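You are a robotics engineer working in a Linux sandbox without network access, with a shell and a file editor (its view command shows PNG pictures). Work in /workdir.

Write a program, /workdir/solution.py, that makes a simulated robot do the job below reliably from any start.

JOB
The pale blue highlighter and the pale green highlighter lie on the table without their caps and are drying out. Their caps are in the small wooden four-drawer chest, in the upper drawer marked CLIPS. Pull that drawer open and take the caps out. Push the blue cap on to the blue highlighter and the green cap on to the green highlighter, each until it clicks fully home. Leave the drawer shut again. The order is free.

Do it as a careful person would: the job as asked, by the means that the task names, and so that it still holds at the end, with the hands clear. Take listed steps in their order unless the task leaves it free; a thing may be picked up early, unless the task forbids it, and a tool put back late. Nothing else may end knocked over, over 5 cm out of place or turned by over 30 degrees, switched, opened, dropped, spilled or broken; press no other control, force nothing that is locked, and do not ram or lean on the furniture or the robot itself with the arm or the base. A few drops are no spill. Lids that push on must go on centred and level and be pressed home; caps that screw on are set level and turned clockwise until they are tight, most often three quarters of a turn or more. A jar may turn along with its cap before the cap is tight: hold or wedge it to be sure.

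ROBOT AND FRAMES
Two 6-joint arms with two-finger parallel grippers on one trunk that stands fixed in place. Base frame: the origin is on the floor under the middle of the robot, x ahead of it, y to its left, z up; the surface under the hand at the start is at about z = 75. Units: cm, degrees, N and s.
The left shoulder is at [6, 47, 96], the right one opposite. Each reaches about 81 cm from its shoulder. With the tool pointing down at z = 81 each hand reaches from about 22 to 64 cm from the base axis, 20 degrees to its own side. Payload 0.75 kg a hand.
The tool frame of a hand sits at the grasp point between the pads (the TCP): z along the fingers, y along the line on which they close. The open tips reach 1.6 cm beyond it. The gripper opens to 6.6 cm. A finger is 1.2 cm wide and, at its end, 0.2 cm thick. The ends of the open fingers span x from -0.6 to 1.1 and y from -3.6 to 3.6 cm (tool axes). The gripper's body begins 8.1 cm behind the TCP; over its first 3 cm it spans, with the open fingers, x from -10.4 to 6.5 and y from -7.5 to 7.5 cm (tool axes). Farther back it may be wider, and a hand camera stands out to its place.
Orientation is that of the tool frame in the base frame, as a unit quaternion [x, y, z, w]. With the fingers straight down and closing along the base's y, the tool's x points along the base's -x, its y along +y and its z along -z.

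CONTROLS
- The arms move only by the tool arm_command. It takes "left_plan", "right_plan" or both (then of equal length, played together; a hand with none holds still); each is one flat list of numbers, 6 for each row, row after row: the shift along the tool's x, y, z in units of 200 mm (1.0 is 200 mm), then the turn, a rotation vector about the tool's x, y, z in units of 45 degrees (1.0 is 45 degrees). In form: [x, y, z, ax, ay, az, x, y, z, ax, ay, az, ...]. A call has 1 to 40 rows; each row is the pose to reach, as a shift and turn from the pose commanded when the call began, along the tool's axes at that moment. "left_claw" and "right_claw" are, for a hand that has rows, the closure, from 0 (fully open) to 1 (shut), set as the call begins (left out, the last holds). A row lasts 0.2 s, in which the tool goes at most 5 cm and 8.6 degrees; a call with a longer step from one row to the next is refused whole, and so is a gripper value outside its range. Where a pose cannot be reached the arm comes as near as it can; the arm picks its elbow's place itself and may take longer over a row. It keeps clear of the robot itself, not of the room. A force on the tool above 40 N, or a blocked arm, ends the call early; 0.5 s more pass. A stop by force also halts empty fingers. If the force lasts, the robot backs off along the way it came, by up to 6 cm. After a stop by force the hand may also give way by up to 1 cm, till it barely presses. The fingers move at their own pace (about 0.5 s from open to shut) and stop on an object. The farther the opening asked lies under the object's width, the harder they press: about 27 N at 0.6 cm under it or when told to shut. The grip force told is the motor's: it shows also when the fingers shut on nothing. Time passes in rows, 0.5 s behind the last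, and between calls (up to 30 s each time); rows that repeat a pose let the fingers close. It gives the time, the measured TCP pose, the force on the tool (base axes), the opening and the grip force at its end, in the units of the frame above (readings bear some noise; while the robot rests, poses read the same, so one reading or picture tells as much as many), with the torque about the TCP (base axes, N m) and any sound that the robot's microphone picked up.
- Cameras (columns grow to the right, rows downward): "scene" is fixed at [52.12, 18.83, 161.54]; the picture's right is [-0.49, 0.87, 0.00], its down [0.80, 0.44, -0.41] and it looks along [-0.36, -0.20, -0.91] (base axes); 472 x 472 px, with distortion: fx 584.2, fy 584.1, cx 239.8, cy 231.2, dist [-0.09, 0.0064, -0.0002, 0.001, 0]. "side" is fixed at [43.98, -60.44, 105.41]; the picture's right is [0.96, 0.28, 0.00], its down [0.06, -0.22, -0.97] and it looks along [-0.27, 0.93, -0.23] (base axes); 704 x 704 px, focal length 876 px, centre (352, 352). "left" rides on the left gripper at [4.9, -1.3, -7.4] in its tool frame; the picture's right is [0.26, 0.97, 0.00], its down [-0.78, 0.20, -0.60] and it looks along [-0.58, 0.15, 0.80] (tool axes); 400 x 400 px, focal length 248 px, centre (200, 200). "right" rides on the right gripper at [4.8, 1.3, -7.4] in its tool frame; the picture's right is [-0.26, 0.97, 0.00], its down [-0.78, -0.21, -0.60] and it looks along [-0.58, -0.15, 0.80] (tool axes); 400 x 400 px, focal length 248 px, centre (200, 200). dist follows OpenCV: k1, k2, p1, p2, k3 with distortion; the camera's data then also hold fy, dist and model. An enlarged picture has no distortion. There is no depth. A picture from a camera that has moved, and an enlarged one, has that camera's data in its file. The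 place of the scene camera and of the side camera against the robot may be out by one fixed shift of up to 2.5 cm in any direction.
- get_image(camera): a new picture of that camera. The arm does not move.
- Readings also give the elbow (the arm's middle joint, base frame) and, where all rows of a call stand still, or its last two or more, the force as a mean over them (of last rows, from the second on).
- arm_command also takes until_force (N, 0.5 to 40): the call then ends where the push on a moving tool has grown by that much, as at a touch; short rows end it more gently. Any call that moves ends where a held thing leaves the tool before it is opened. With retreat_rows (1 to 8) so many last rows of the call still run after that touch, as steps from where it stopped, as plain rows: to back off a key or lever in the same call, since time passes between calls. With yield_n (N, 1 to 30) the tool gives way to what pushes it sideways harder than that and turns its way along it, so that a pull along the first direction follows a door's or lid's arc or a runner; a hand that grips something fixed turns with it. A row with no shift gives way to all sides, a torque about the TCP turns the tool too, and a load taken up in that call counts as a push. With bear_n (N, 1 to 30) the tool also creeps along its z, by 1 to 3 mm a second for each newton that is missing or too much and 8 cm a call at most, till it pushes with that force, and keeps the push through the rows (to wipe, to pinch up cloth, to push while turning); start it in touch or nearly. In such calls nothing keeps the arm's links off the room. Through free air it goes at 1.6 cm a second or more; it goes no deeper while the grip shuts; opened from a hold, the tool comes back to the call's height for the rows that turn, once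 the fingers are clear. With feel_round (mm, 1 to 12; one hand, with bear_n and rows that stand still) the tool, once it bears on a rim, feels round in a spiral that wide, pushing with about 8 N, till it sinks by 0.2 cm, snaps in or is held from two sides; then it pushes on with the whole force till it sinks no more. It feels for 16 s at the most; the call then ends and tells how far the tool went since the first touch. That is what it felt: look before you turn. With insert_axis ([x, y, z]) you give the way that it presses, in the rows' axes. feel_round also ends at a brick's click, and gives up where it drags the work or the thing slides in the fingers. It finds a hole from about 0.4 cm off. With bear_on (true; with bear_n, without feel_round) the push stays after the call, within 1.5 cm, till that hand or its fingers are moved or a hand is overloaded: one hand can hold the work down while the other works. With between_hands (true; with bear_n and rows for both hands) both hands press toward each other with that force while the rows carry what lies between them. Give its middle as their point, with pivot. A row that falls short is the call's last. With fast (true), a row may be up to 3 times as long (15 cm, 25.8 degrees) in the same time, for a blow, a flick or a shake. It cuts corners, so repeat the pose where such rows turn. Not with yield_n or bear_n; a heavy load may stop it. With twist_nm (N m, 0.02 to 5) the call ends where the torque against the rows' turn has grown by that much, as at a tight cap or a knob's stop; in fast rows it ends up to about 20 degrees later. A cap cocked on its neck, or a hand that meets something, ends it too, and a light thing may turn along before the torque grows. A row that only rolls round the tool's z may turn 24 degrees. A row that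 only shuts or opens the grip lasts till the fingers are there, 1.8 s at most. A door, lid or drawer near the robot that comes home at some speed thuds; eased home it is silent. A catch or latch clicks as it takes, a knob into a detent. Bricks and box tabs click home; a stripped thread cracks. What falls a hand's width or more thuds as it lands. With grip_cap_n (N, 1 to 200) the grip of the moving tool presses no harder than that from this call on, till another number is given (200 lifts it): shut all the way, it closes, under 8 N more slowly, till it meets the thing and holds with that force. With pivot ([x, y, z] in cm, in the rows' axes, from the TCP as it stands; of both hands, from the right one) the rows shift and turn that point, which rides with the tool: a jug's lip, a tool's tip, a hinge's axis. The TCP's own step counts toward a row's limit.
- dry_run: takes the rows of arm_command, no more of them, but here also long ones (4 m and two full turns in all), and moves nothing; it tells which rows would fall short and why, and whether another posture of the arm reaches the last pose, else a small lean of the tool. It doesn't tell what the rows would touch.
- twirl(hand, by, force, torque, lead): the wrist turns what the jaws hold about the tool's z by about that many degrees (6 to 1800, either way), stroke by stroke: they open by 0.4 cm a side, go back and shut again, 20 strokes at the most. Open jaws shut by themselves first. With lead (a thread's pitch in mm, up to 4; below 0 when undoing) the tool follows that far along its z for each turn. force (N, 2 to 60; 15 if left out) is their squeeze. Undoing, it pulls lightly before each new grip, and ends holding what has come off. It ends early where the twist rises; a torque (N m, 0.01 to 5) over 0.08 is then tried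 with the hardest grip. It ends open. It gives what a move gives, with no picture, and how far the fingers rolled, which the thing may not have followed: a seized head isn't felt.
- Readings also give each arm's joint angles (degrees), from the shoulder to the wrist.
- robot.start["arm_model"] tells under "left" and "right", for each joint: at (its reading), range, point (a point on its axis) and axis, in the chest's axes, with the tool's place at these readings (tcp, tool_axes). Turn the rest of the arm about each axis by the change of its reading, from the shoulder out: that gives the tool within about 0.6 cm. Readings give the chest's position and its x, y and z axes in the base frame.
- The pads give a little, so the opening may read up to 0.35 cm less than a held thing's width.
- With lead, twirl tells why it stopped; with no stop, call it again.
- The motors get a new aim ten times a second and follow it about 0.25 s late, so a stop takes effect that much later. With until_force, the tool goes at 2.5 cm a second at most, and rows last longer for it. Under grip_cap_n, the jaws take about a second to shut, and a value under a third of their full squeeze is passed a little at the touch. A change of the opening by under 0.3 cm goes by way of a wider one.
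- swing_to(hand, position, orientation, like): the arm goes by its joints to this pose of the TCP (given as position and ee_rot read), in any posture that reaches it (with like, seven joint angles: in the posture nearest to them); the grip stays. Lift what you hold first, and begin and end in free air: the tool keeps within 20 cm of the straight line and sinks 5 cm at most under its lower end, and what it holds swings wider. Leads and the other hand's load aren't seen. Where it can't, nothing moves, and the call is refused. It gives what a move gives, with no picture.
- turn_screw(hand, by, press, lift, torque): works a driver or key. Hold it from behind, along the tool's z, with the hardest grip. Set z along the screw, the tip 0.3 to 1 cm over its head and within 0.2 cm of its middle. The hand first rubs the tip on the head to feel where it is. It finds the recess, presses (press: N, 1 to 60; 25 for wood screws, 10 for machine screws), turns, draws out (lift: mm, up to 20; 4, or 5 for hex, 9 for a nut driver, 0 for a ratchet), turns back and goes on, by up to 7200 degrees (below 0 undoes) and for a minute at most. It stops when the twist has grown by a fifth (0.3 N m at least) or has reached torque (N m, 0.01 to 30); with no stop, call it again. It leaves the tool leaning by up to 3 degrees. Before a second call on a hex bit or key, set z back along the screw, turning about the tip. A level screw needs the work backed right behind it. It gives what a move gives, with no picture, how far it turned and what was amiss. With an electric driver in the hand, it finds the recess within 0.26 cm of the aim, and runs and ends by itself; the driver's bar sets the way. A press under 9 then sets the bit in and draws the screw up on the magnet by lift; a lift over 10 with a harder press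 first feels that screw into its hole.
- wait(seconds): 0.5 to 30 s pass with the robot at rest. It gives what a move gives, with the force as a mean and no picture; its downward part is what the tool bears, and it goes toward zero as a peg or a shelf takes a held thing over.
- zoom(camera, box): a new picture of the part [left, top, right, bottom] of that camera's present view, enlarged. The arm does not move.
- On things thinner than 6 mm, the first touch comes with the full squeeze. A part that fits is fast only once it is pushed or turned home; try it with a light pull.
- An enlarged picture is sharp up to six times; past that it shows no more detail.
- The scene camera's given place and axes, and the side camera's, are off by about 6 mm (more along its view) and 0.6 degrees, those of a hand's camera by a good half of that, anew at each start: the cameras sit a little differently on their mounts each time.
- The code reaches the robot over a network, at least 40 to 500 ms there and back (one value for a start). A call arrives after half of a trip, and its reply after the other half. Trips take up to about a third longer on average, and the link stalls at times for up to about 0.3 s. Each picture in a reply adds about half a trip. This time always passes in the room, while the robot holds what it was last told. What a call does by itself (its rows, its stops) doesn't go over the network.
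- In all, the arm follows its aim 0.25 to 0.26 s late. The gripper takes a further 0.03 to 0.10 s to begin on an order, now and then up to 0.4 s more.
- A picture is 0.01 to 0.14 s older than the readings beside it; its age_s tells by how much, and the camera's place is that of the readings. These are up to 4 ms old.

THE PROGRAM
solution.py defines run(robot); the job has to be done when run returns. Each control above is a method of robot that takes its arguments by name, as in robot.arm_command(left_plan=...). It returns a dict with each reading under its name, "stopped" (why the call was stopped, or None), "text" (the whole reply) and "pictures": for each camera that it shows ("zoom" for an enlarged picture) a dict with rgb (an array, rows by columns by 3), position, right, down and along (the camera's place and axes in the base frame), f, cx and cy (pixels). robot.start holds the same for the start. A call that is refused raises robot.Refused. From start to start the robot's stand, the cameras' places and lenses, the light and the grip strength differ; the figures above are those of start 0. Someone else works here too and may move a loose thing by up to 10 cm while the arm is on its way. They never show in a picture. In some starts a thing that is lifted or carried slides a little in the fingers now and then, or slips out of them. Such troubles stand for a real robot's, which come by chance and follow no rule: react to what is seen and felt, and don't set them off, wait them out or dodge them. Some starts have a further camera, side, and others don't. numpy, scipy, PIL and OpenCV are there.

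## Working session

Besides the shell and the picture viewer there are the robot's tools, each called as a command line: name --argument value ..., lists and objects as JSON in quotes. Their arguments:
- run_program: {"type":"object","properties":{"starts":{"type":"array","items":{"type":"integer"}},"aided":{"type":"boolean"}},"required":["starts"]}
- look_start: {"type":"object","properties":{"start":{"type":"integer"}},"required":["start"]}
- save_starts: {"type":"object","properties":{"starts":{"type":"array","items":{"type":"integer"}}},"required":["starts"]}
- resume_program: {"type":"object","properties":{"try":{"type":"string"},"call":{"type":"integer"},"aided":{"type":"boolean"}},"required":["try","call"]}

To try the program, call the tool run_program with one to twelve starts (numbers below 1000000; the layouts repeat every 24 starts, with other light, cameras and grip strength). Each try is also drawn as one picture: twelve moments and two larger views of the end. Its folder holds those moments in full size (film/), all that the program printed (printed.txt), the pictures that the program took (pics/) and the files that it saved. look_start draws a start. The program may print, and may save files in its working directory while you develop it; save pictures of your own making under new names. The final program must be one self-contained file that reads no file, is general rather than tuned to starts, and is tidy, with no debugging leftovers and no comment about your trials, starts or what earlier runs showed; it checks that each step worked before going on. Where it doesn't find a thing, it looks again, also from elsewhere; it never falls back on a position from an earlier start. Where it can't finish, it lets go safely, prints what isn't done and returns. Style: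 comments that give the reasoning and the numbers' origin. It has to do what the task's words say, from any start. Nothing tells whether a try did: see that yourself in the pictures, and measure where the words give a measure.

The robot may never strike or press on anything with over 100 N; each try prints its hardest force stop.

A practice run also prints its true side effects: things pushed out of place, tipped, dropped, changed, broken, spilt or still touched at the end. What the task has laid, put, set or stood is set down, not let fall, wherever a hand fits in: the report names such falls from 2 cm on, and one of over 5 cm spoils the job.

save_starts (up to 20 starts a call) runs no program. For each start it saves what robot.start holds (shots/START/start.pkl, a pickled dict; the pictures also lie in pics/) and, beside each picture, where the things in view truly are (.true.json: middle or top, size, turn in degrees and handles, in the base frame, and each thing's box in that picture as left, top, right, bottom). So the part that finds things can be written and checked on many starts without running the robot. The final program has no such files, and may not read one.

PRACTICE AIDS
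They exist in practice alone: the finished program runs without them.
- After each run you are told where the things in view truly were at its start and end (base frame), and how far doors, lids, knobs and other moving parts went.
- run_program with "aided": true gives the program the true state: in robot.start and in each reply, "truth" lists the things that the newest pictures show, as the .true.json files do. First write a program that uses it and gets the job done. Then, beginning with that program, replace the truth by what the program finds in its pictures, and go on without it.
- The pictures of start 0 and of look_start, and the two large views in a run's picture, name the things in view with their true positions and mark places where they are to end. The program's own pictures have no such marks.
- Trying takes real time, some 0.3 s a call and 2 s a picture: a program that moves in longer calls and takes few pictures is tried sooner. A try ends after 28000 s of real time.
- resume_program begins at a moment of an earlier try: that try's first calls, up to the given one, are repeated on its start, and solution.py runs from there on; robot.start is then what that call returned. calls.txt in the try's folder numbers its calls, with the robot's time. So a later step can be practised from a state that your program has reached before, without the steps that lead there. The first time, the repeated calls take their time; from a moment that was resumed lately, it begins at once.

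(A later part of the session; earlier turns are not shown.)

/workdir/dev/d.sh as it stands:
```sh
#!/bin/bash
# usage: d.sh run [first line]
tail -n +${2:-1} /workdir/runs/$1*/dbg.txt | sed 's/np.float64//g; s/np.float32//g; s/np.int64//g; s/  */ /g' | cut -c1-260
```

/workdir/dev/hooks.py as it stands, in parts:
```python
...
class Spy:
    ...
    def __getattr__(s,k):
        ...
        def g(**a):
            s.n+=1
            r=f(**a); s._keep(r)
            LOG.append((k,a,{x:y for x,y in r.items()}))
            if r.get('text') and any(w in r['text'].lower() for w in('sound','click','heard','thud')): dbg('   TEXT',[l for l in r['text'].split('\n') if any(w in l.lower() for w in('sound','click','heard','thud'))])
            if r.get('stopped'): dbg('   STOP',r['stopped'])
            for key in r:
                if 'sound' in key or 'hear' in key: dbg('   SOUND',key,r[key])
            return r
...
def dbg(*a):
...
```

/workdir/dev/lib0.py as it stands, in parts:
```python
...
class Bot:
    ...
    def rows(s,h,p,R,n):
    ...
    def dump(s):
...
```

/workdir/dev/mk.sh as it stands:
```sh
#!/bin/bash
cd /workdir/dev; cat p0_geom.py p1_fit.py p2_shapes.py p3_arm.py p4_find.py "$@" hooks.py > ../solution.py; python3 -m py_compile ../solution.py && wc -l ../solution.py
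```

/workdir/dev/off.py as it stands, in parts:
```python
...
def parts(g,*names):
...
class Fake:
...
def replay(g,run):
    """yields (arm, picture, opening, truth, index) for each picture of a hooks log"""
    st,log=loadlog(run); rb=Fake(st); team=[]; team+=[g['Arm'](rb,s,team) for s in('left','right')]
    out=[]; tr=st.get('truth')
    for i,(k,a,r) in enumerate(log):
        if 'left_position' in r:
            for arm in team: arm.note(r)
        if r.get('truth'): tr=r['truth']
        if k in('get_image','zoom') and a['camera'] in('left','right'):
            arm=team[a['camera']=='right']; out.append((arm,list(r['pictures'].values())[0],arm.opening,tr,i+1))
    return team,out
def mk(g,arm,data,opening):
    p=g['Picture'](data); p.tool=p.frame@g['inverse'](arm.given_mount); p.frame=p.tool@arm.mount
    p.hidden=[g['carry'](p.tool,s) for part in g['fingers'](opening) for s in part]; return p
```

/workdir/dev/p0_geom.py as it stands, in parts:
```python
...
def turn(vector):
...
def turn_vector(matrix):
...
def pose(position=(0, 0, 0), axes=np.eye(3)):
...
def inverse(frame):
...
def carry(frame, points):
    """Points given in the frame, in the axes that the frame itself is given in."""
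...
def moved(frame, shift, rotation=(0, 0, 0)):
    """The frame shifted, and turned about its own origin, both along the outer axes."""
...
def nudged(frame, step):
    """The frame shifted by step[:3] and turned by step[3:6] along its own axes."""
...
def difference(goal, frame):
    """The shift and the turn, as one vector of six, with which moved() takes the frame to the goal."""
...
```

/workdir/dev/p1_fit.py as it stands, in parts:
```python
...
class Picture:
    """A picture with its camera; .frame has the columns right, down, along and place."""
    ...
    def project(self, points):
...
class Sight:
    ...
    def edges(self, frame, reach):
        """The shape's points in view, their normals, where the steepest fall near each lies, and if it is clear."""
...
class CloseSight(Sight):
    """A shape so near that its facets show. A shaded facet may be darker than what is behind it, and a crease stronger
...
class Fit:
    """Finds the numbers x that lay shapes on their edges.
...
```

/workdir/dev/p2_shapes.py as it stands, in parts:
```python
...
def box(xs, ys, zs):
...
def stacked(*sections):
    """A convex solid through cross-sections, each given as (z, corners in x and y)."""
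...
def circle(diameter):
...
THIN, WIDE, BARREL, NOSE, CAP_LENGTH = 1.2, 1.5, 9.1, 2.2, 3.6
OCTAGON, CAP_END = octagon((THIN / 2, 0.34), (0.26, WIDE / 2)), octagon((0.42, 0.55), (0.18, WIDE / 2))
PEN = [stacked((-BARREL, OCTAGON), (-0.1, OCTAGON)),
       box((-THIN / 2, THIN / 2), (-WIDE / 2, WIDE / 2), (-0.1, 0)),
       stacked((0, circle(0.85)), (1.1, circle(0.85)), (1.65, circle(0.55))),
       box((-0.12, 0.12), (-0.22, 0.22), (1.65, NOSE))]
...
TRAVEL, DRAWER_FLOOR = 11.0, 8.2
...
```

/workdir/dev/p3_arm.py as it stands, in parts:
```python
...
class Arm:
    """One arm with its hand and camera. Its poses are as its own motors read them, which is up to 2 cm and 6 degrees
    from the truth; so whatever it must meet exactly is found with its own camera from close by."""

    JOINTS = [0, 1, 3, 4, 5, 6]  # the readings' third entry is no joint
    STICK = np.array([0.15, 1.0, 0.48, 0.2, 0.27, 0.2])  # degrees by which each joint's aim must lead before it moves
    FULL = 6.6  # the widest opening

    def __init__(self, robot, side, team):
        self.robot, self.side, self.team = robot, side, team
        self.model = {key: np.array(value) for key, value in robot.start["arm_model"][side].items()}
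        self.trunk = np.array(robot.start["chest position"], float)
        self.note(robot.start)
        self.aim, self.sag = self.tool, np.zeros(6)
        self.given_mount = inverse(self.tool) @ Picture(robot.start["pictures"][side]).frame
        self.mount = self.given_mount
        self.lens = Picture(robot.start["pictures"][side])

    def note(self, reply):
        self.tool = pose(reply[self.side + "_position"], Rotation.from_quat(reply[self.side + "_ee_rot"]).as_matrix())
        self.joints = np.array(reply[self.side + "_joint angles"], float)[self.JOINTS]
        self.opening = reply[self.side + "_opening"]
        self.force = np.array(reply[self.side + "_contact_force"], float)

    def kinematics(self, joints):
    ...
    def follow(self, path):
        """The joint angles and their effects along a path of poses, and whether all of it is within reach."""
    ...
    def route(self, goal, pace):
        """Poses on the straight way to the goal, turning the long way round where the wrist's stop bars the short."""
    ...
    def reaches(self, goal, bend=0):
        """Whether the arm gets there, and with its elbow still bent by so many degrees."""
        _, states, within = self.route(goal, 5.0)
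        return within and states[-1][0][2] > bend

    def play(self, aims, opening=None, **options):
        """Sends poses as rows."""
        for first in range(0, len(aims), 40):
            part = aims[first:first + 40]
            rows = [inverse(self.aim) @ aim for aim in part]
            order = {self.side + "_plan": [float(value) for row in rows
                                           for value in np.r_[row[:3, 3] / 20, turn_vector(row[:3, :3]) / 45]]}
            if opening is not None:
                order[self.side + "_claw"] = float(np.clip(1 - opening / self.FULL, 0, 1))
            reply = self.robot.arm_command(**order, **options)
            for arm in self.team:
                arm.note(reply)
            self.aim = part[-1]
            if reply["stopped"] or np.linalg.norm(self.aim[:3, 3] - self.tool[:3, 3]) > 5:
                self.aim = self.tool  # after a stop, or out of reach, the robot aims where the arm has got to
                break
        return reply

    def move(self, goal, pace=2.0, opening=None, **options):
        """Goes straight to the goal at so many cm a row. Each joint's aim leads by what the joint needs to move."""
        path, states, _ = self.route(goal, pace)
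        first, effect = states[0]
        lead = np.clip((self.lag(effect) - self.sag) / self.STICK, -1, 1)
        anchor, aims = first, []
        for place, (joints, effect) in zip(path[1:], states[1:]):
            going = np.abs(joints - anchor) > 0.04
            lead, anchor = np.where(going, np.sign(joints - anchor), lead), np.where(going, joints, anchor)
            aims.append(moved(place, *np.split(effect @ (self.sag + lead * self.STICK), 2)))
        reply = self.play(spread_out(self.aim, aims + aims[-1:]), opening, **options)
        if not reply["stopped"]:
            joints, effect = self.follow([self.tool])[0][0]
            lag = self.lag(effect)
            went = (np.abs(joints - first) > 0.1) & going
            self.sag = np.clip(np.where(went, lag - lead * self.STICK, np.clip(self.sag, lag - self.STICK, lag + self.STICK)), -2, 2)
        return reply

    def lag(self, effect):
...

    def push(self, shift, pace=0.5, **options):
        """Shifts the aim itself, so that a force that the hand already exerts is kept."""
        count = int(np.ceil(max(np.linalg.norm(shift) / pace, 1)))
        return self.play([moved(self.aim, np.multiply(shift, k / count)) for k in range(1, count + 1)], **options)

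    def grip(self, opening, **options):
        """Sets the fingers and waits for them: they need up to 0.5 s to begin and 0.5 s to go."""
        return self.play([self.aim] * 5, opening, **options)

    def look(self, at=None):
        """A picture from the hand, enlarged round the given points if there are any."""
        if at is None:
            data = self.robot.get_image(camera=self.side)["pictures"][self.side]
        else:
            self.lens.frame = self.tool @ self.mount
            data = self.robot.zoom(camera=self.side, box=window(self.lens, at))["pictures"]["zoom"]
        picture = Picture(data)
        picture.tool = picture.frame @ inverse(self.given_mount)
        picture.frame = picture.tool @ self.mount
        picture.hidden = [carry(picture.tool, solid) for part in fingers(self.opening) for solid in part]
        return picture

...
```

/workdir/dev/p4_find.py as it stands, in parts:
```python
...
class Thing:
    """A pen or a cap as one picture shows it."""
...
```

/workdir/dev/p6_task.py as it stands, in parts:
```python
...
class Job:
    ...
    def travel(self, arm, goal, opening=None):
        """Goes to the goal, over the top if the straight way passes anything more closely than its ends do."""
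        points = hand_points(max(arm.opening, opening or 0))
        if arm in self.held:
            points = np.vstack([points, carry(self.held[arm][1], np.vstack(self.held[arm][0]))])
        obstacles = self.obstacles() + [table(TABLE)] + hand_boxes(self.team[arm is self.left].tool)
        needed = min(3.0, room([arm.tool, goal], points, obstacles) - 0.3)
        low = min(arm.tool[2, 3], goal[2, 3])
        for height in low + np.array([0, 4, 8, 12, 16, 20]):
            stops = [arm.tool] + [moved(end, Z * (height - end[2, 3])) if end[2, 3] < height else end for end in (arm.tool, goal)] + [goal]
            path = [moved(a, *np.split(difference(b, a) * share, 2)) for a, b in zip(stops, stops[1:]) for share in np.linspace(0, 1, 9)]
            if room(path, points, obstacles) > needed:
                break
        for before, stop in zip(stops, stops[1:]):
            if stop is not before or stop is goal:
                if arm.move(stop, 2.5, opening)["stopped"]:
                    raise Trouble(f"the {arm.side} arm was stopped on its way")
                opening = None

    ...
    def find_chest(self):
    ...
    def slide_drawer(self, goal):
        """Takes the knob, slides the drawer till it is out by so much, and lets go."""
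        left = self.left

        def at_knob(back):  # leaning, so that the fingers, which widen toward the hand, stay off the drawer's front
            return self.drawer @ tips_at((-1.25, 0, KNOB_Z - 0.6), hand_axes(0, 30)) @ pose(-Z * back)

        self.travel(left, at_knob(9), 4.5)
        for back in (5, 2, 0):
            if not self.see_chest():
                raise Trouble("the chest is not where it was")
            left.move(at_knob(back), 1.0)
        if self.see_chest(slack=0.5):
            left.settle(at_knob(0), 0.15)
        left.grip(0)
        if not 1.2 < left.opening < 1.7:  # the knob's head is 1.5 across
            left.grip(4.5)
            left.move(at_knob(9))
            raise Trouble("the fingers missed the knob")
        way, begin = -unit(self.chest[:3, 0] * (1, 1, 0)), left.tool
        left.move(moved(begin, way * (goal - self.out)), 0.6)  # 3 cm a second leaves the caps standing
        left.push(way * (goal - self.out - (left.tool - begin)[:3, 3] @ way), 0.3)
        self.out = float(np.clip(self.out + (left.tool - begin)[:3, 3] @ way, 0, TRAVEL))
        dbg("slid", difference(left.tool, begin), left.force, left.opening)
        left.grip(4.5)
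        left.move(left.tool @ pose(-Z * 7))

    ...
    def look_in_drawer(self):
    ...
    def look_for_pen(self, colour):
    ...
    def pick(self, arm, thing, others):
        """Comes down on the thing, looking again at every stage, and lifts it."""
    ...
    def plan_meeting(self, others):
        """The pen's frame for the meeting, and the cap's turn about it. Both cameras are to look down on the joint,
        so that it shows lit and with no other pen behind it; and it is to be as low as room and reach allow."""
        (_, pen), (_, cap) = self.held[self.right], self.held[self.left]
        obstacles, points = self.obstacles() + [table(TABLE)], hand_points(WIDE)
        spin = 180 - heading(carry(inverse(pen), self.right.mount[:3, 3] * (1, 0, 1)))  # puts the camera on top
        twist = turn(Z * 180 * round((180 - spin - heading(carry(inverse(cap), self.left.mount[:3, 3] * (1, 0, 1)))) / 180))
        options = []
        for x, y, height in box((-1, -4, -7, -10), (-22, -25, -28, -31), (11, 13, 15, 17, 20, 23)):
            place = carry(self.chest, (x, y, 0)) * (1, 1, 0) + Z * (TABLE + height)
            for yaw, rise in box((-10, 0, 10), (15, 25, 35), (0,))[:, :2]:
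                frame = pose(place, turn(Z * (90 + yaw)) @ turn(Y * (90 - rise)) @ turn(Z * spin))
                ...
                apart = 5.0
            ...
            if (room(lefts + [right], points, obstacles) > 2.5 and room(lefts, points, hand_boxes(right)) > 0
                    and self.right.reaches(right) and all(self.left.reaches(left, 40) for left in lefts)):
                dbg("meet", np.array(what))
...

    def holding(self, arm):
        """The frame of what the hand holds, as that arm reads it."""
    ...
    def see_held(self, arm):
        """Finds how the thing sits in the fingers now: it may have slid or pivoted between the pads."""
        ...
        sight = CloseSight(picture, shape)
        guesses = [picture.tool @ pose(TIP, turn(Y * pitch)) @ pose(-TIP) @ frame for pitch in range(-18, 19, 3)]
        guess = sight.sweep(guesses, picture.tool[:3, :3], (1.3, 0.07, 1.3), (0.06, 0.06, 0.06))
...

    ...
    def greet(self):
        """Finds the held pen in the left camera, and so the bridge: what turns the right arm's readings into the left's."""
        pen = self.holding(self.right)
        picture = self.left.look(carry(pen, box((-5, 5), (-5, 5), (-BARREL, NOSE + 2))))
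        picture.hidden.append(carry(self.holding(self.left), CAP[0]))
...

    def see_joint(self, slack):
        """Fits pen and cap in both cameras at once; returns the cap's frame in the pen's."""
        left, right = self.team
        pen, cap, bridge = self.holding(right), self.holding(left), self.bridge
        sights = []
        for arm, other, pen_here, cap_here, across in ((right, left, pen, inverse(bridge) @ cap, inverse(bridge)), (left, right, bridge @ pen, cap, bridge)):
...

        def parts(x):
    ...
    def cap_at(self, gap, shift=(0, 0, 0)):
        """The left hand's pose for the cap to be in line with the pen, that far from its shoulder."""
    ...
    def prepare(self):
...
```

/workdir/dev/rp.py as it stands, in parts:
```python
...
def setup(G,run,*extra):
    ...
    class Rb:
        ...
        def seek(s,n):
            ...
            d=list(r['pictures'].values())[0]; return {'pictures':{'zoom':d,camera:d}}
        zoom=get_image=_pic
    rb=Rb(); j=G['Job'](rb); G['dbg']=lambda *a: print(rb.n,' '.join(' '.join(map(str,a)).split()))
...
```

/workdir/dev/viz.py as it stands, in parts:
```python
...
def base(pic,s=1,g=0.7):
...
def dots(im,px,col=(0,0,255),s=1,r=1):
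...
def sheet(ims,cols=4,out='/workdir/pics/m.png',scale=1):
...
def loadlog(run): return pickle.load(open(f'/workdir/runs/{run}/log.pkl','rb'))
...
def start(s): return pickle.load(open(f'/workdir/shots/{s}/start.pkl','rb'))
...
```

```bash
cd /workdir/dev; cat > t16.py <<'E'
from off import *
G=globals(); parts(G,'p0_geom','p1_fit','p2_shapes','p3_arm','p4_find','p5_plan')
run,lo,hi=sys.argv[1],int(sys.argv[2]),int(sys.argv[3])
st,log=loadlog(run); rb=Fake(st); team=[]; team+=[Arm(rb,s,team) for s in('left','right')]
D={'left':[],'right':[]}
for i,(k,a,r) in enumerate(log[:hi]):
    if 'left_position' in r:
      for A in team:
        A.note(r); side=A.side
        if side+'_plan' in a:
            row=np.array(a[side+'_plan'][-6:]); A.aim=A.aim@pose(row[:3]*20,turn(row[3:]*45))
            if r['stopped']: A.aim=A.tool
        q,eff=A.follow([A.tool])[0][0]; lag=A.lag(eff)
        tau=np.degrees(eff[:3].T@A.force)/100+eff[3:].T@np.array(r[side+'_ft_torque'])
        D[side].append((lag,tau))
        if i+1>=lo and (side=='left')==(sys.argv[4]=='l'): print(i+1,side[0],'lag',lag,'tau',tau,'F',A.force)
for side in D:
    l,t=np.array(D[side]).transpose(1,0,2)
    print(side,[ (round(np.polyfit(l[:,k],t[:,k],1)[0],2),round(np.corrcoef(l[:,k],t[:,k])[0,1],2)) for k in range(6)])
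E
python3 t16.py 016_start2 96 141 r | sed 's/np.float64//g'
```

```text
96 r lag [ 0.29  0.3   0.18  0.51  0.02 -0.41] tau [-0.99 -0.47  0.28 -0.02  0.3   0.06] F [-0.1 -3.6  1.4]
99 r lag [ 1.11  0.14  0.11  1.21  0.14 -0.25] tau [-3.83 -0.11  0.41 -0.38 -0.26 -0.1 ] F [ 3.7 -9.1  0.6]
102 r lag [ 1.4  -0.04  0.12  1.43  0.32 -0.29] tau [-4.65  0.87  1.22 -0.64 -0.58 -0.05] F [  3.9 -11.3  -1.2]
103 r lag [ 1.39  0.01 -0.03  1.29  0.48 -0.23] tau [-4.18  0.67  1.41 -0.82 -0.41 -0.12] F [  2.6 -11.5  -0.6]
106 r lag [ 1.64 -0.19  0.02  1.5   0.54 -0.27] tau [-4.79  1.24  1.9  -0.94 -0.55 -0.06] F [  2.8 -13.1  -1.6]
107 r lag [ 1.68 -0.24  0.01  1.49  0.51 -0.19] tau [-5.45  0.92  1.89 -1.04 -0.6  -0.11] F [  3.2 -14.9  -0.8]
110 r lag [ 1.96 -0.33 -0.05  1.85  0.63 -0.31] tau [-6.13  1.45  1.89 -0.99 -0.95 -0.07] F [  4.6 -15.2  -2.1]
111 r lag [ 2.01 -0.38 -0.07  1.84  0.61 -0.23] tau [-6.14  1.8   2.07 -1.19 -1.12 -0.15] F [  4.7 -15.3  -2.9]
114 r lag [ 2.22 -0.5   0.01  2.08  0.69 -0.38] tau [-6.99  2.35  2.61 -1.3  -1.31 -0.03] F [  5.  -17.4  -3.7]
115 r lag [ 2.22 -0.48 -0.19  1.78  0.86 -0.12] tau [-6.39  2.58  2.89 -1.59 -1.26 -0.19] F [  4.  -17.1  -4.2]
118 r lag [ 2.49 -0.63 -0.12  2.17  0.89 -0.35] tau [-7.74  2.63  3.07 -1.54 -1.43 -0.08] F [  5.  -19.9  -4.1]
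119 r lag [ 2.55 -0.69 -0.14  2.15  0.86 -0.24] tau [-7.6   2.9   3.35 -1.77 -1.5  -0.17] F [  4.5 -20.2  -4.6]
122 r lag [ 2.8  -0.76 -0.13  2.43  1.01 -0.34] tau [-8.52  3.53  3.64 -1.85 -1.83 -0.11] F [  5.6 -21.7  -5.9]
123 r lag [ 2.94 -0.88 -0.07  2.73  0.97 -0.56] tau [-0.43 -0.39 -0.31  0.2   0.12  0.02] F [ 0.7 -0.6  0.7]
126 r lag [ 2.94 -0.85 -0.08  2.71  1.02 -0.34] tau [ 0.16 -0.05  0.63 -0.41 -0.01 -0.1 ] F [-2.  -1.6  0.6]
127 r lag [ 2.97 -0.87 -0.08  2.64  1.   -0.34] tau [-0.04 -0.18  0.4  -0.29 -0.02 -0.06] F [-1.3 -1.5  0.8]
130 r lag [ 3.23 -0.9   0.    2.76  1.   -0.31] tau [-1.11  0.27  0.79 -0.3  -0.11  0.03] F [-0.5 -3.9  0. ]
131 r lag [ 3.28 -0.92  0.02  2.79  0.97 -0.3 ] tau [-0.94  0.05  0.45 -0.23 -0.09  0.  ] F [ 0.  -3.   0.3]
134 r lag [ 3.64 -0.98  0.04  3.04  0.91 -0.26] tau [-2.22  0.54  0.97 -0.41 -0.08  0.03] F [ 0.9 -6.5 -0.5]
135 r lag [ 3.67 -0.95  0.01  3.07  1.05 -0.31] tau [-2.16  0.21  0.89 -0.43 -0.01 -0.  ] F [ 0.6 -6.7  0.3]
138 r lag [ 3.92 -0.97  0.01  3.38  1.14 -0.38] tau [-3.11  0.93  1.28 -0.61 -0.29  0.01] F [ 1.7 -8.6 -1.2]
139 r lag [ 3.97 -1.02  0.03  3.39  1.11 -0.34] tau [-3.33  0.68  1.11 -0.6  -0.33  0.01] F [ 2.1 -8.9 -0.6]
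left [((-0.35), (-0.22)), ((-1.36), (-0.73)), ((-4.73), (-0.79)), ((-0.5), (-0.44)), ((-2.66), (-0.48)), ((0.02), (0.19))]
right [((-1.36), (-0.66)), ((-1.35), (-0.64)), ((-6.64), (-0.74)), ((-0.25), (-0.58)), ((0.19), (0.08)), ((0.04), (0.18))]
```

```bash
cd /workdir/dev; python3 - <<'E'
s=open('p3_arm.py').read()
s=s.replace('''    FULL = 6.6  # the widest opening
''','''    STIFFNESS = np.array([3.0, 3.7, 6.0, 1.0, 2.1, 1.0])  # N m for each degree that it leads by more
    FULL = 6.6  # the widest opening
''')
s=s.replace('''        self.given_mount = inverse(self.tool) @ Picture(robot.start["pictures"][side]).frame
        self.mount = self.given_mount
        self.lens = Picture(robot.start["pictures"][side])
''','''        self.lens = Picture(robot.start["pictures"][side])
        self.mount = inverse(self.tool) @ self.lens.frame  # the camera's frame in the tool's
        self.still = True
''')
s=s.replace('''        self.force = np.array(reply[self.side + "_contact_force"], float)
''','')
s=s.replace('''        """Whether the arm gets there, and with its elbow still bent by so many degrees."""
        _, states, within = self.route(goal, 5.0)
        return within and states[-1][0][2] > bend''','''        """Whether the arm gets there with elbow and wrist still bent by so many degrees; straighter, it moves coarsely."""
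        _, states, within = self.route(goal, 5.0)
        return within and np.abs(states[-1][0][[2, 4]]).min() > bend''')
a=s.index("    def play("); b=s.index("    def move(")
s=s[:a]+'''    def rows(self, aims):
        steps = [inverse(self.aim) @ aim for aim in aims]
        return [float(value) for step in steps for value in np.r_[step[:3, 3] / 20, turn_vector(step[:3, :3]) / 45]]

    def play(self, aims, opening=None, partner_aims=None):
        """Sends poses as rows; and as many for the other arm, if they are given."""
        plans = [(self, aims)] + [(arm, partner_aims) for arm in self.team if partner_aims and arm is not self]
        for first in range(0, len(aims), 40):
            order = {arm.side + "_plan": arm.rows(plan[first:first + 40]) for arm, plan in plans}
            if opening is not None:
                order[self.side + "_claw"] = float(np.clip(1 - opening / self.FULL, 0, 1))
            reply = self.robot.arm_command(**order)
            for arm in self.team:
                arm.note(reply)
                arm.still = False
            for arm, plan in plans:
                arm.aim = plan[:first + 40][-1]
                if reply["stopped"] or np.linalg.norm(arm.aim[:3, 3] - arm.tool[:3, 3]) > 7:
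                    arm.aim = arm.tool  # after a stop, or out of reach, the robot aims where the arm has got to
            if self.aim is self.tool:
                break
        return reply

    def rest(self):
        """Lets the arms come to a stand and reads them again: they creep by a millimetre after a move."""
        if not self.still:
            reply = self.robot.wait(seconds=0.5)
            for arm in self.team:
                arm.note(reply)
                arm.still = True

    def strain(self, force, point):
        """The shift and turn of the aim at which the resting arm would bear on the point with that force."""
        effect = self.follow([self.tool])[0][0][1]
        load = np.r_[np.degrees(force), np.cross(point - self.tool[:3, 3], force)] / 100
        return effect @ (effect.T @ load / self.STIFFNESS)

'''+s[b:]
s=s.replace("def move(self, goal, pace=2.0, opening=None, **options):","def move(self, goal, pace=2.0, opening=None):").replace("aims + aims[-1:]), opening, **options)","aims + aims[-1:]), opening)")
s=s.replace("def push(self, shift, pace=0.5, **options):","def push(self, shift, pace=0.5):").replace("for k in range(1, count + 1)], **options)","for k in range(1, count + 1)])")
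s=s.replace("def grip(self, opening, **options):","def grip(self, opening):").replace("[self.aim] * 5, opening, **options)","[self.aim] * 5, opening)")
s=s.replace('''        if at is None:
            data =''','''        self.rest()
        if at is None:
            data =''')
s=s.replace('''        picture.tool = picture.frame @ inverse(self.given_mount)
        picture.frame = picture.tool @ self.mount
        picture.hidden = [carry(picture.tool, solid)''','''        picture.frame = self.tool @ self.mount
        picture.hidden = [carry(self.tool, solid)''')
open('p3_arm.py','w').write(s)
s=open('p6_task.py').read()
s=s.replace("picture.tool","arm.tool").replace(", left.force, left.opening",", left.opening")
s=s.replace("self.right.reaches(right) and all(self.left.reaches(left, 40) for left in lefts)","self.right.reaches(right, 35) and self.left.reaches(lefts[0], 35) and self.left.reaches(lefts[1])")
s=s.replace('''        pen = self.holding(self.right)
        picture = self.left.look''','''        self.left.rest()
        pen = self.holding(self.right)
        picture = self.left.look''')
s=s.replace('''        left, right = self.team
        pen, cap, bridge =''','''        left, right = self.team
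        left.rest()
        pen, cap, bridge =''')
open('p6_task.py','w').write(s)
s=open('off.py').read()
s=s.replace("p.tool=p.frame@g['inverse'](arm.given_mount); p.frame=p.tool@arm.mount","p.tool=data['tool']; p.frame=p.tool@arm.mount")
s=s.replace("out.append((arm,list(r['pictures'].values())[0],","out.append((arm,dict(list(r['pictures'].values())[0],tool=arm.tool),")
open('off.py','w').write(s)
s=open('hooks.py').read()
s=s.replace("""            if r.get('text') and any(w in r['text'].lower() for w in('sound','click','heard','thud')): dbg('   TEXT',[l for l in r['text'].split('\\n') if any(w in l.lower() for w in('sound','click','heard','thud'))])\n""","")
open('hooks.py','w').write(s)
E
cat > e9.py <<'E'


def run(robot):
    j=Job(robot); L,R=j.team
    j.prepare(); j.find_chest(); j.slide_drawer(TRAVEL)
    caps=j.look_in_drawer()
    j.pick(L,caps['blue'],[caps['green']])
    for k in range(3):
        try: pen,others=j.look_for_pen('blue'); j.pick(R,pen,others); break
        except Trouble as e: dbg(e)
    t=time.process_time(); F,j.twist=j.plan_meeting(others); j.bridge=pose(); dbg('plan',time.process_time()-t)
    j.travel(R,F@inverse(j.held[R][1])); j.travel(L,j.cap_at(7,Z*2)); dbg(L.joints,R.joints,difference(j.cap_at(7,Z*2),L.tool))
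    j.see_held(L); j.see_held(R)
    j.greet()
    for gap,slack in ((4.5,1),(3.3,.6),(2.6,.4),(2.5,.3),(2.45,.3),(1.6,.5),(1.0,.5),(.4,.5)):
        L.move(j.cap_at(gap),.4); L.rest(); dbg(gap,difference(j.cap_at(gap),L.tool)); J=j.see_joint(slack)
    pickle.dump((j.held[L][1],j.held[R][1],L.mount,R.mount,j.chest,j.out,j.bridge,j.twist,L.aim,R.aim,L.sag,R.sag),open('state.pkl','wb'))
    if J[2,3]>1.7: return
    L.move(j.cap_at(0),.3)
    l0,r0=L.tool,R.tool; cap,pen=j.holding(L),j.holding(R); la,ra=L.aim,R.aim
    sl,sr=L.strain(-cap[:3,2],cap[:3,3]),R.strain(pen[:3,2],pen[:3,3]); dbg(sl,sr); F0=0
    for F in (4,8,12,16,20,24,28,32):
        fs=np.linspace(F0,F,4)[1:]; F0=F
        r=L.play([moved(la,*np.split(sl*f,2)) for f in fs],None,[moved(ra,*np.split(sr*f,2)) for f in fs])
        dbg('push',F,'L',(L.tool-l0)[:3,3]@cap[:3,:3],'R',(R.tool-r0)[:3,3]@pen[:3,:3],'F',np.array(r['left_contact_force'])@cap[:3,:3],np.array(r['right_contact_force'])@pen[:3,:3]); j.see_joint(.4)
        if r.get('heard') or r['stopped']: break
    fs=np.linspace(F,0,6)[1:]; L.play([moved(la,*np.split(sl*f,2)) for f in fs],None,[moved(ra,*np.split(sr*f,2)) for f in fs]); j.see_joint(.4)
    L.grip(3); L.move(L.tool@pose(-Z*6)); R.look(); L.look(); robot.get_image(camera='side')
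E
./mk.sh p5_plan.py p6_task.py e9.py
```

```text
1202 ../solution.py
```

run_program --starts '[2]' --aided true

```text
start 2: the program ran to its end; ended at 222 s after 171 calls; force stops 0; side effects: highlighter blue was pushed out of place; highlighter blue is still touched; picture: runs/017_start2/film.png
truly, at the start (base frame, cm): clips drawer middle [49.7, 10.7, 85.0], slid to 0.03 (shut 0.0, open 11.0); highlighter middle [38.0, -9.3, 75.6], turned -90.0 degrees; highlighter middle [48.0, -9.3, 75.6], turned -90.0 degrees; dial middle [51.0, 22.2, 94.8], turned to 0.0 degrees (shut 0.0, open 355.0); timer middle [51.0, 22.2, 91.7], turned -90.0 degrees; trinket dish middle [51.0, 11.8, 91.2], turned -90.0 degrees; tapes drawer middle [49.7, 22.9, 85.0], slid to 0.04 (shut 0.0, open 11.0); desk chest middle [51.0, 16.7, 82.5], turned -90.0 degrees; erasers drawer middle [49.8, 22.8, 77.8], slid to 0.0 (shut 0.0, open 11.0); badges drawer middle [49.8, 10.6, 77.8], slid to 0.0 (shut 0.0, open 11.0); zebra bookmark middle [63.3, -12.1, 76.5], turned -90.0 degrees; wrapped craft mat middle [63.1, -23.9, 75.1], turned -91.0 degrees; bird bookmark middle [65.2, -6.5, 76.5], turned -90.0 degrees; glitter pen middle [66.8, -19.2, 75.6], turned 180.0 degrees; wrapped notebook middle [67.4, -10.1, 75.8], turned -90.0 degrees; bear sticky note pack middle [62.6, -33.0, 75.2], turned -90.0 degrees
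truly, at the end (base frame, cm): clips drawer middle [38.7, 10.8, 85.0], slid to 11.0 (shut 0.0, open 11.0); highlighter middle [34.0, -6.3, 84.0], turned -69.0 degrees; highlighter middle [48.0, -9.3, 75.6], turned -90.0 degrees; highlighter cap middle [32.5, -2.1, 86.9], turned 106.0 degrees; highlighter cap middle [39.9, 6.6, 85.0], turned -90.0 degrees; trinket dish middle [50.9, 11.8, 91.2], turned -90.0 degrees; badges drawer middle [49.7, 10.7, 77.8], slid to 0.0 (shut 0.0, open 11.0); desk chest middle [50.9, 16.8, 82.5], turned -90.0 degrees; timer middle [51.0, 22.3, 91.7], turned -90.0 degrees; dial middle [51.0, 22.3, 94.8], turned to 0.0 degrees (shut 0.0, open 355.0); tapes drawer middle [49.8, 22.9, 85.0], slid to 0.04 (shut 0.0, open 11.0); zebra bookmark middle [63.3, -12.1, 76.5], turned -90.0 degrees; erasers drawer middle [49.8, 22.9, 77.8], slid to 0.01 (shut 0.0, open 11.0); bird bookmark middle [65.2, -6.5, 76.5], turned -90.0 degrees; wrapped notebook middle [67.4, -10.1, 75.8], turned -90.0 degrees; wrapped craft mat middle [63.1, -23.9, 75.1], turned -91.0 degrees
truly, parts that move: clips drawer slides from 0 (shut) to 110 (open) mm: 0.3 at the start, 0.2 to 110 on the way, 110 at the end; dial turns from 0 (shut) to 355 (open) degrees: 0 at the start, 0 to 0 on the way, 0 at the end; tapes drawer slides from 0 (shut) to 110 (open) mm: 0.4 at the start, 0.4 to 0.4 on the way, 0.4 at the end; erasers drawer slides from 0 (shut) to 110 (open) mm: 0 at the start, 0 to 0.1 on the way, 0.1 at the end; badges drawer slides from 0 (shut) to 110 (open) mm: 0 at the start, 0 to 0 on the way, 0 at the end
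```

```bash
cd /workdir; dev/d.sh 017 10; ls runs/017*/dbg | tail -3
```

```text
[51 t=68] cap [ 7.51 -4.15 10.07] [-0.01 -0.03 1. ] 1.0 -0.26
[51 t=68] grip (0, 20, -18) 3.4 0.62
[55 t=74] pick 5 [40.12 11.09 84.45] 0.99 93 [-0.02 -0.34 -9.52 0.55 0.1 0.75]
[58 t=78] pick 2.5 [40.06 10.89 84.61] 1.0 103 [-0.03 -0.18 -4.88 0.13 -0.04 -0.87]
[61 t=81] pick 0 [40.08 10.79 84.64] 0.97 131 [ 0.04 0. -2.41 -0.14 0.27 -0.36]
[64 t=84] pick 0 [40.06 10.62 84.6 ] 0.86 119 [ 0.11 -0.06 -0.01 -0.17 -0.11 -0.2 ]
[65 t=87] shut 1.34
[70 t=96] table True [47.26 -7. 76.06] [0.09 1. 0. ] 0.95 55 -0.17
[70 t=96] table True [36.67 -6.68 75.89] [0.05 1. 0.01] 0.92 53 0.06
[70 t=96] grip (180, 60, 0) 3.4 1.17
[74 t=103] pick 5 [37.78 -8.78 76.39] 1.0 84 [ 1.22 -2.1 -8.39 1.32 -0.23 -4.7 ]
[77 t=107] pick 2.5 [38.53 -9.29 76.48] 1.0 139 [ 0.74 -0.57 -4.94 1.53 0.2 -0.51]
[80 t=110] pick 0 [38.9 -9.57 76.42] 1.0 157 [ 0.3 -0.23 -2.6 -0.51 -0.18 -0.17]
[83 t=113] pick 0 [39.07 -9.79 76.35] 0.99 159 [-0.04 -0.38 -0.22 -1.03 0.47 -0.12]
[86 t=116] pick 0 [39.1 -9.76 76.35] 0.99 164 [ 0.04 -0.09 -0.07 0.04 -0.19 0.1 ]
[87 t=118] shut 1.36
[88 t=121] meet [ -7. -22. 13. 10. 35. 5.]
[88 t=121] plan 0.6464524379999999
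[92 t=134] [ 49.5 14.2 97.9 27.7 40.1 132.3] [ 34. 31.8 107.7 89.8 55.9 46.7] [-0.11 -0.05 -0.17 -0.36 0.37 0.44]
[94 t=135] held [-0.01 0.04 -0.19 -0.86 1.95 -2.08] [0.73] [158]
[95 t=135] held [ 0.04 -0.02 0. 1.97 -1.1 0.21] [0.83] [261]
[96 t=135] greet [-3.18 0.51 -2.91 1.38 -4.09 6.08] 1.0 31 [0.41 0.22 0.59 1.47 2.59 3.33]
[98 t=146] 4.5 [-0.22 -0.13 -0.17 -0.07 0.08 -0.2 ]
[100 t=146] joint [ 0.54 0.04 4.33 -0.46 -4.96 -1.74] [0.81 0.96 0.48 0.8 ] [257 81 161 144] s [ 0.36 -0.14 0.79] [-0.18 0.02 0.15 0.2 4.17 1.68] TRUE [0.78 0.12 4.39] -69/58 104/56
[102 t=151] 3.3 [ 0.02 0.03 -0.08 0.1 -0.03 -0.55]
[104 t=151] joint [-0.03 -0.19 3.39 -0.67 -0.11 0. ] [0.79 0.99 0.5 0.78] [262 106 224 152] s [-0.13 -0.17 0. ] [-0.02 0.01 0.03 0. 0.3 0.65] TRUE [ 0.19 -0.26 3.52] -69/58 108/61
[106 t=156] 2.6 [-0.02 -0.02 -0.08 -0.31 0.29 0.45]
[108 t=156] joint [-0.05 0.02 2.63 -0.24 0.35 0.31] [0.84 0.95 0.62 0.76] [262 132 223 150] s [ 0. 0.04 -0.04] [-0.04 -0. 0.03 0.15 -0.43 -0.61] TRUE [ 0.03 -0.04 2.69] -69/58 107/61
[110 t=159] 2.5 [ 0.03 0.02 0.05 0.17 -0.07 -0.33]
[112 t=159] joint [ 0.21 0.04 2.48 -0.66 2.9 -0.13] [0.79 0.98 0.68 0.76] [253 128 216 148] s [ 0.04 -0.08 0.04] [ 0.05 0.01 0.05 0.16 -1.56 0.37] TRUE [ 0.15 -0.04 2.64] -69/58 107/60
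[114 t=163] 2.45 [-0.01 0.11 -0.07 -0.02 -0.07 0.56]
[116 t=163] joint [-0.2 0.17 2.34 0.73 -0.62 0.63] [0.8 0.94 0.76 0.77] [254 125 209 147] s [ 0.08 0.08 -0.04] [ 0.01 -0.01 0.04 -0.09 0.48 -0.8 ] TRUE [-0.21 0.1 2.48] -69/58 107/57
[118 t=167] 1.6 [-0.03 0.01 -0.08 -0.09 0.4 -0.23]
[120 t=167] joint [-0.09 -0.02 1.6 -0.38 0.09 -0.23] [0.79 0.95 0.76 0.79] [228 133 207 141] s [ 0.04 0. -0.04] [-0.01 -0. 0.06 -0.28 0.52 0.08] TRUE [-0.03 0.03 1.68] -69/58 106/58
[122 t=171] 1.0 [ 0.05 0.05 -0.03 -0.16 -0.41 0.19]
[124 t=171] joint [ 0.03 0.08 0.93 -0.11 1.36 0.15] [0.79 0.93 0.78 0.73] [215 139 193 142] s [ 0. -0.04 0.04] [ 0.06 0.01 0. 0.38 -1.34 0.12] TRUE [0. 0.08 1.17] -69/58 106/58
[126 t=175] 0.4 [ 0.05 -0.01 0.05 0.41 -0.1 0.07]
[128 t=175] joint [0.03 0.1 0.37 0.29 0.15 0.28] [0.72 0.92 0.81 0.74] [207 135 194 137] s [0.04 0.04 0.04] [ 0.06 0.01 -0.03 -0.22 -0.01 -0.12] TRUE [-0.08 0.07 0.61] -69/58 106/57
[129 t=178] [-0.02 -0.02 -0.05 0.02 0.02 -0.01] [-0.03 0.09 0.12 0.17 -0.04 0.05]
[130 t=180] push 4 L [-0.01 -0.01 -0.04] R [-0.01 0.01 0.02] F [-5.7 -2.25 16.22] [-3.37 1.87 -3.53]
[133 t=181] joint [ 0.02 0.02 -0.02 -0.23 -0.31 0.48] [0.83 0.9 0.76 0.68] [138 125 159 145] s [ 0.04 -0.04 0. ] [ 0.01 -0.02 0.05 -0.05 0.77 -0.83] TRUE [-0.02 -0.05 0.29] -69/58 106/56
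[134 t=184] push 8 L [ 0.06 -0.02 -0.13] R [-0.03 -0.01 -0.02] F [-2.22 -0.94 18.05] [-2.77 2.54 -7.76]
[135 t=185] SOUND heard snap
[137 t=185] joint [-0.01 -0.01 -0.12 -0.14 0.2 0.5 ] [0.83 0.78 0.74 0.79] [133 135 122 150] s [ 0. -0.04 0. ] [-0.02 0.01 0.02 -0.08 -0.01 -0.12] TRUE [ 0.08 -0.01 0.15] -69/57 106/56
[138 t=188] push 12 L [ 0.07 0.03 -0.17] R [-0.05 -0.02 -0.01] F [-0.75 0.37 19.29] [ -2.17 1.83 -13.21]
[141 t=189] joint [-0.02 -0.01 -0.12 -0.5 0.5 0.28] [0.82 0.8 0.72 0.74] [140 131 130 141] s [-0.04 0. 0. ] [ 0.02 -0.02 0.03 -0.11 -0.14 0.37] TRUE [-0.02 -0.1 0.18] -69/57 106/56
[142 t=192] push 16 L [ 0.07 0.06 -0.18] R [-0.06 -0.06 -0.02] F [-3.75 -1.11 24.58] [ -3.22 5.15 -16.74]
[145 t=193] joint [ 0.03 -0. -0.07 -0.48 0.67 0.29] [0.83 0.83 0.7 0.75] [139 128 135 150] s [ 0.16 -0.2 0.12] [ 0.18 0.03 0.11 0.03 0.01 -0.02] TRUE [-0.03 -0.01 0.21] -69/57 106/57
[146 t=196] push 20 L [ 0.09 0.13 -0.22] R [-0.07 -0.1 -0.02] F [-1.68 -0.72 26.33] [ -5.29 5.83 -20.73]
[149 t=197] joint [-0.02 -0.01 -0.11 -0.47 0.72 0.35] [0.79 0.88 0.75 0.75] [135 129 130 142] s [-0.04 0.04 -0.08] [-0.01 -0.01 0.01 0.1 -0.14 0.03] TRUE [-0.03 -0.01 0.21] -69/57 106/57
[150 t=200] push 24 L [ 0.07 0.17 -0.23] R [-0.07 -0.14 -0.02] F [-0.25 0.68 29.41] [ -4.69 5.7 -25.91]
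[153 t=201] joint [-0.01 -0.01 -0.11 -0.56 0.74 0.56] [0.85 0.82 0.7 0.77] [136 128 128 146] s [ 0. -0.04 0.04] [ 0.04 -0. -0.01 0.04 -0.24 0.05] TRUE [-0.05 -0.1 0.18] -69/57 106/57
[154 t=204] push 28 L [ 0.12 0.24 -0.24] R [-0.14 -0.23 -0.01] F [ 4.24 2.14 27.8 ] [ -5.25 7.69 -30.87]
[157 t=205] joint [-0.02 -0.01 -0.12 -0.91 1.23 0.52] [0.87 0.87 0.72 0.74] [136 126 126 150] s [ 0. 0. -0.04] [-0. 0.01 0.01 0.05 -0.07 0.09] TRUE [ 0.03 -0.1 0.12] -69/57 106/57
[158 t=208] push 32 L [ 0.15 0.35 -0.25] R [-0.14 -0.32 0.01] F [-0.87 1.16 37.82] [ -7.76 12.56 -35.73]
[161 t=209] joint [-0. -0. -0.14 -0.96 1.52 0.27] [0.88 0.89 0.72 0.77] [136 125 125 149] s [ 0.04 -0.04 0. ] [-0.02 -0.01 0.02 -0.04 0.01 0.14] TRUE [0. 0.05 0.08] -69/57 105/57
[165 t=214] joint [ 0.01 -0.01 -0.14 -0.78 0.86 0.17] [0.84 0.87 0.75 0.7 ] [136 127 122 157] s [-0.08 0.04 0.08] [ 0.02 0. -0.02 -0.09 0.13 -0.04] TRUE [-0.1 -0.07 0.1 ] -69/57 106/57
054_joint.jpg
055_joint.jpg
056_joint.jpg
```

```bash
cd /workdir; python3 dev/mont.py 4 450 runs/017*/dbg/0{39,40,41,42}_j*.jpg runs/017*/dbg/025_j* $(ls runs/017*/pics/*.png | tail -3)
```

```text
(no output)
```

View /workdir/pics/m.png

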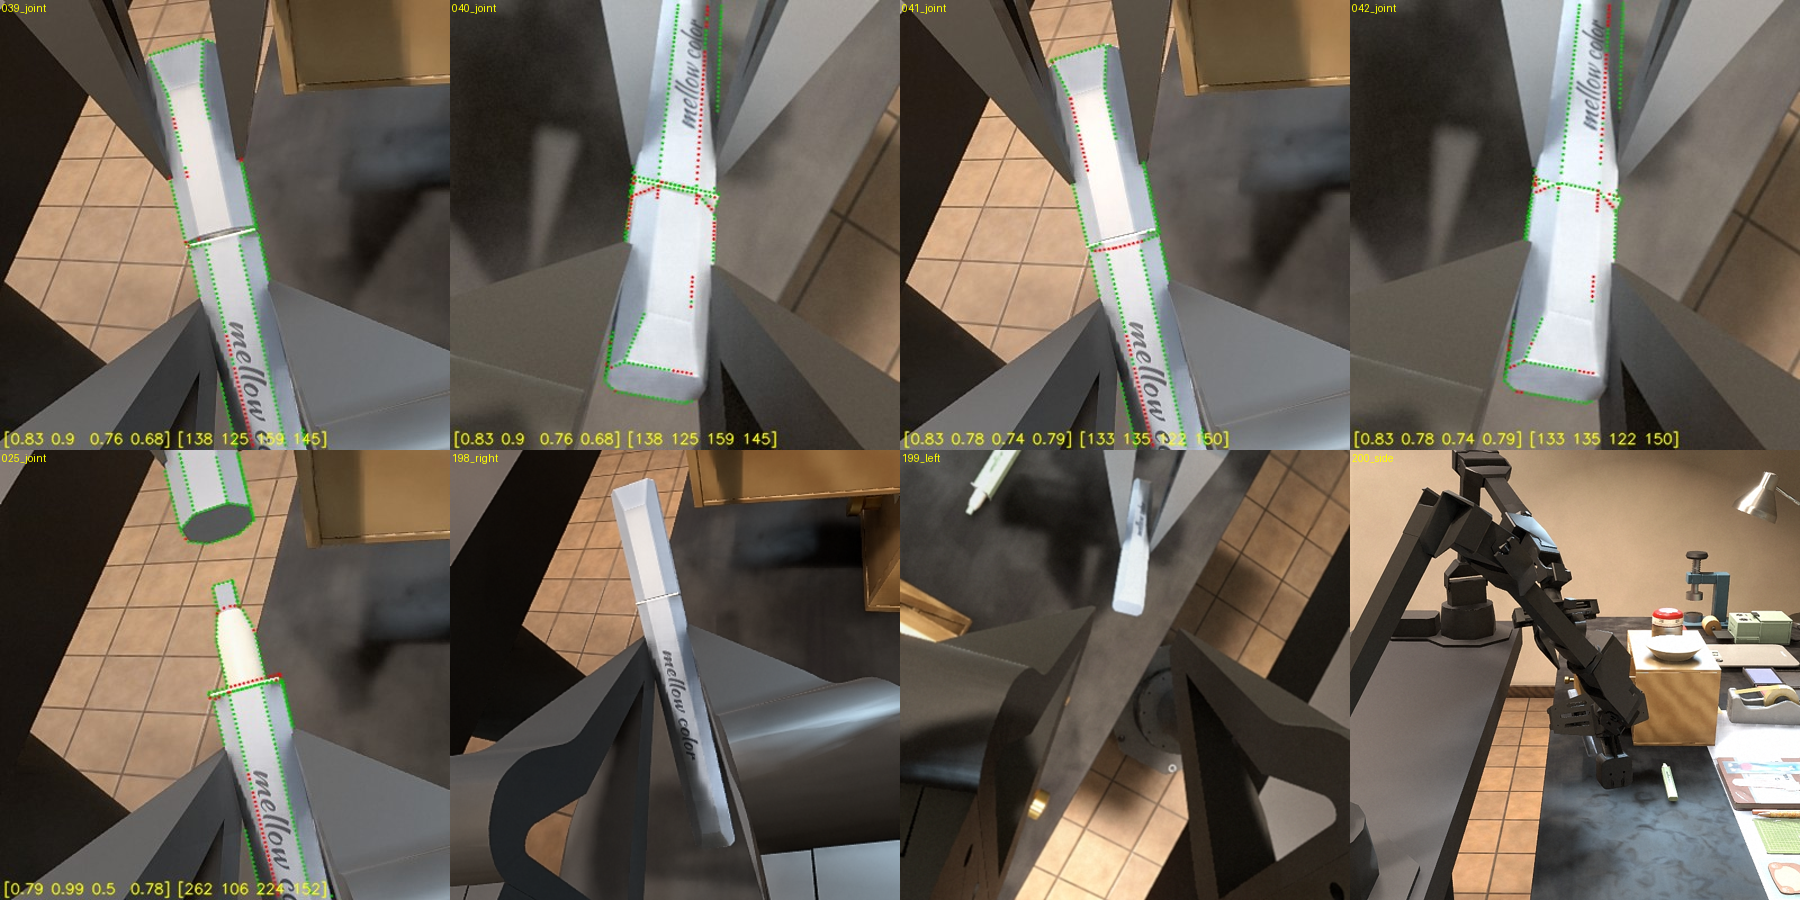

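```bash
cd /workdir/dev; cat > t17.py <<'E'
from rp import *
G=globals(); j,rb,log=setup(G,'017_start2'); L,R=j.team
cap,pen,L.mount,R.mount,*_=pickle.load(open('/workdir/runs/017_start2/state.pkl','rb'))
def make(q):
    collar,cyl,tap,nose,d1,d2,nw,nt,bar=q
    return [stacked((-bar, OCTAGON), (-collar, OCTAGON)),box((-THIN/2,THIN/2),(-WIDE/2,WIDE/2),(-collar,0)),stacked((0,circle(d1)),(cyl,circle(d1)),(tap,circle(d2))),box((-nt,nt),(-nw,nw),(tap,nose))]
V=[]
for n,kind in ((95,0),(99,0),(103,0)):
    rb.seek(n); p=R.look(); V.append([p,R.tool@pen@pose(-Z*.05)])
team,pics=replay(G,'017_start2')
for a,d,o,tr,n in pics:
    if n in (83,86):
        a.mount=R.mount; p=mk(G,a,d,o); V.append([p,p.tool@pen@pose(-Z*.05)])
q=np.array([.05,1.15,1.64,2.24,.85,.55,.22,.12,9.05])
for v in V[3:]: v[1]=Thing(v[0],make(q),v[1],brightness,[1,1,1,3,3,3],.5).frame
def cost(q,refit=False):
    c=0
    for v in V:
        if len(v)==2: v.append(CloseSight(v[0],PEN))
        S=v[2]; S.solids=make(q)
        if refit: v[1]=Fit([S],lambda x:[nudged(v[1],x)],[.1,.1,.1,2,2,2],(4,3,3)).frames[0]
        pts,nr,fd,cl=S.edges(v[1],4); m=((v[0].project(carry(v[1],pts))-fd)*nr).sum(1)
        c+=(np.where(cl,np.exp(-m**2/2),0)-.3).sum()
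    return -c
for it in range(3):
    cost(q,True)
    for k in range(len(q)):
        ds=np.arange(-3,4)*(.012 if k not in(1,8) else .03); cs=[cost(q+np.eye(9)[k]*d) if q[k]+d>.01 else 0 for d in ds]; q[k]+=ds[np.argmin(gaussian_filter1d(cs,.8))]
    print(q.round(3).tolist(),cost(q))
ims=[]
for v in V[2:4]:
    S=v[2]; S.solids=make(q); im=base(v[0],2.2,.8); pts,nr,fd,cl=S.edges(v[1],3); dots(im,v[0].project(carry(v[1],pts)),(0,0,255),2.2,1); ims.append(im)
sheet(ims,2)
E
sed -i 's/        zoom=get_image=_pic/        zoom=get_image=_pic\n        def wait(s,**k): return {}/' rp.py; python3 t17.py
```

```text
[0.038, 1.06, 1.604, 2.252, 0.838, 0.514, 0.196, 0.12, 8.96] -689.4292566602587
[0.038, 1.15, 1.58, 2.264, 0.838, 0.514, 0.196, 0.12, 8.93] -729.5817295896032
[0.05, 1.15, 1.58, 2.276, 0.838, 0.514, 0.196, 0.12, 8.9] -745.1656995806972
```

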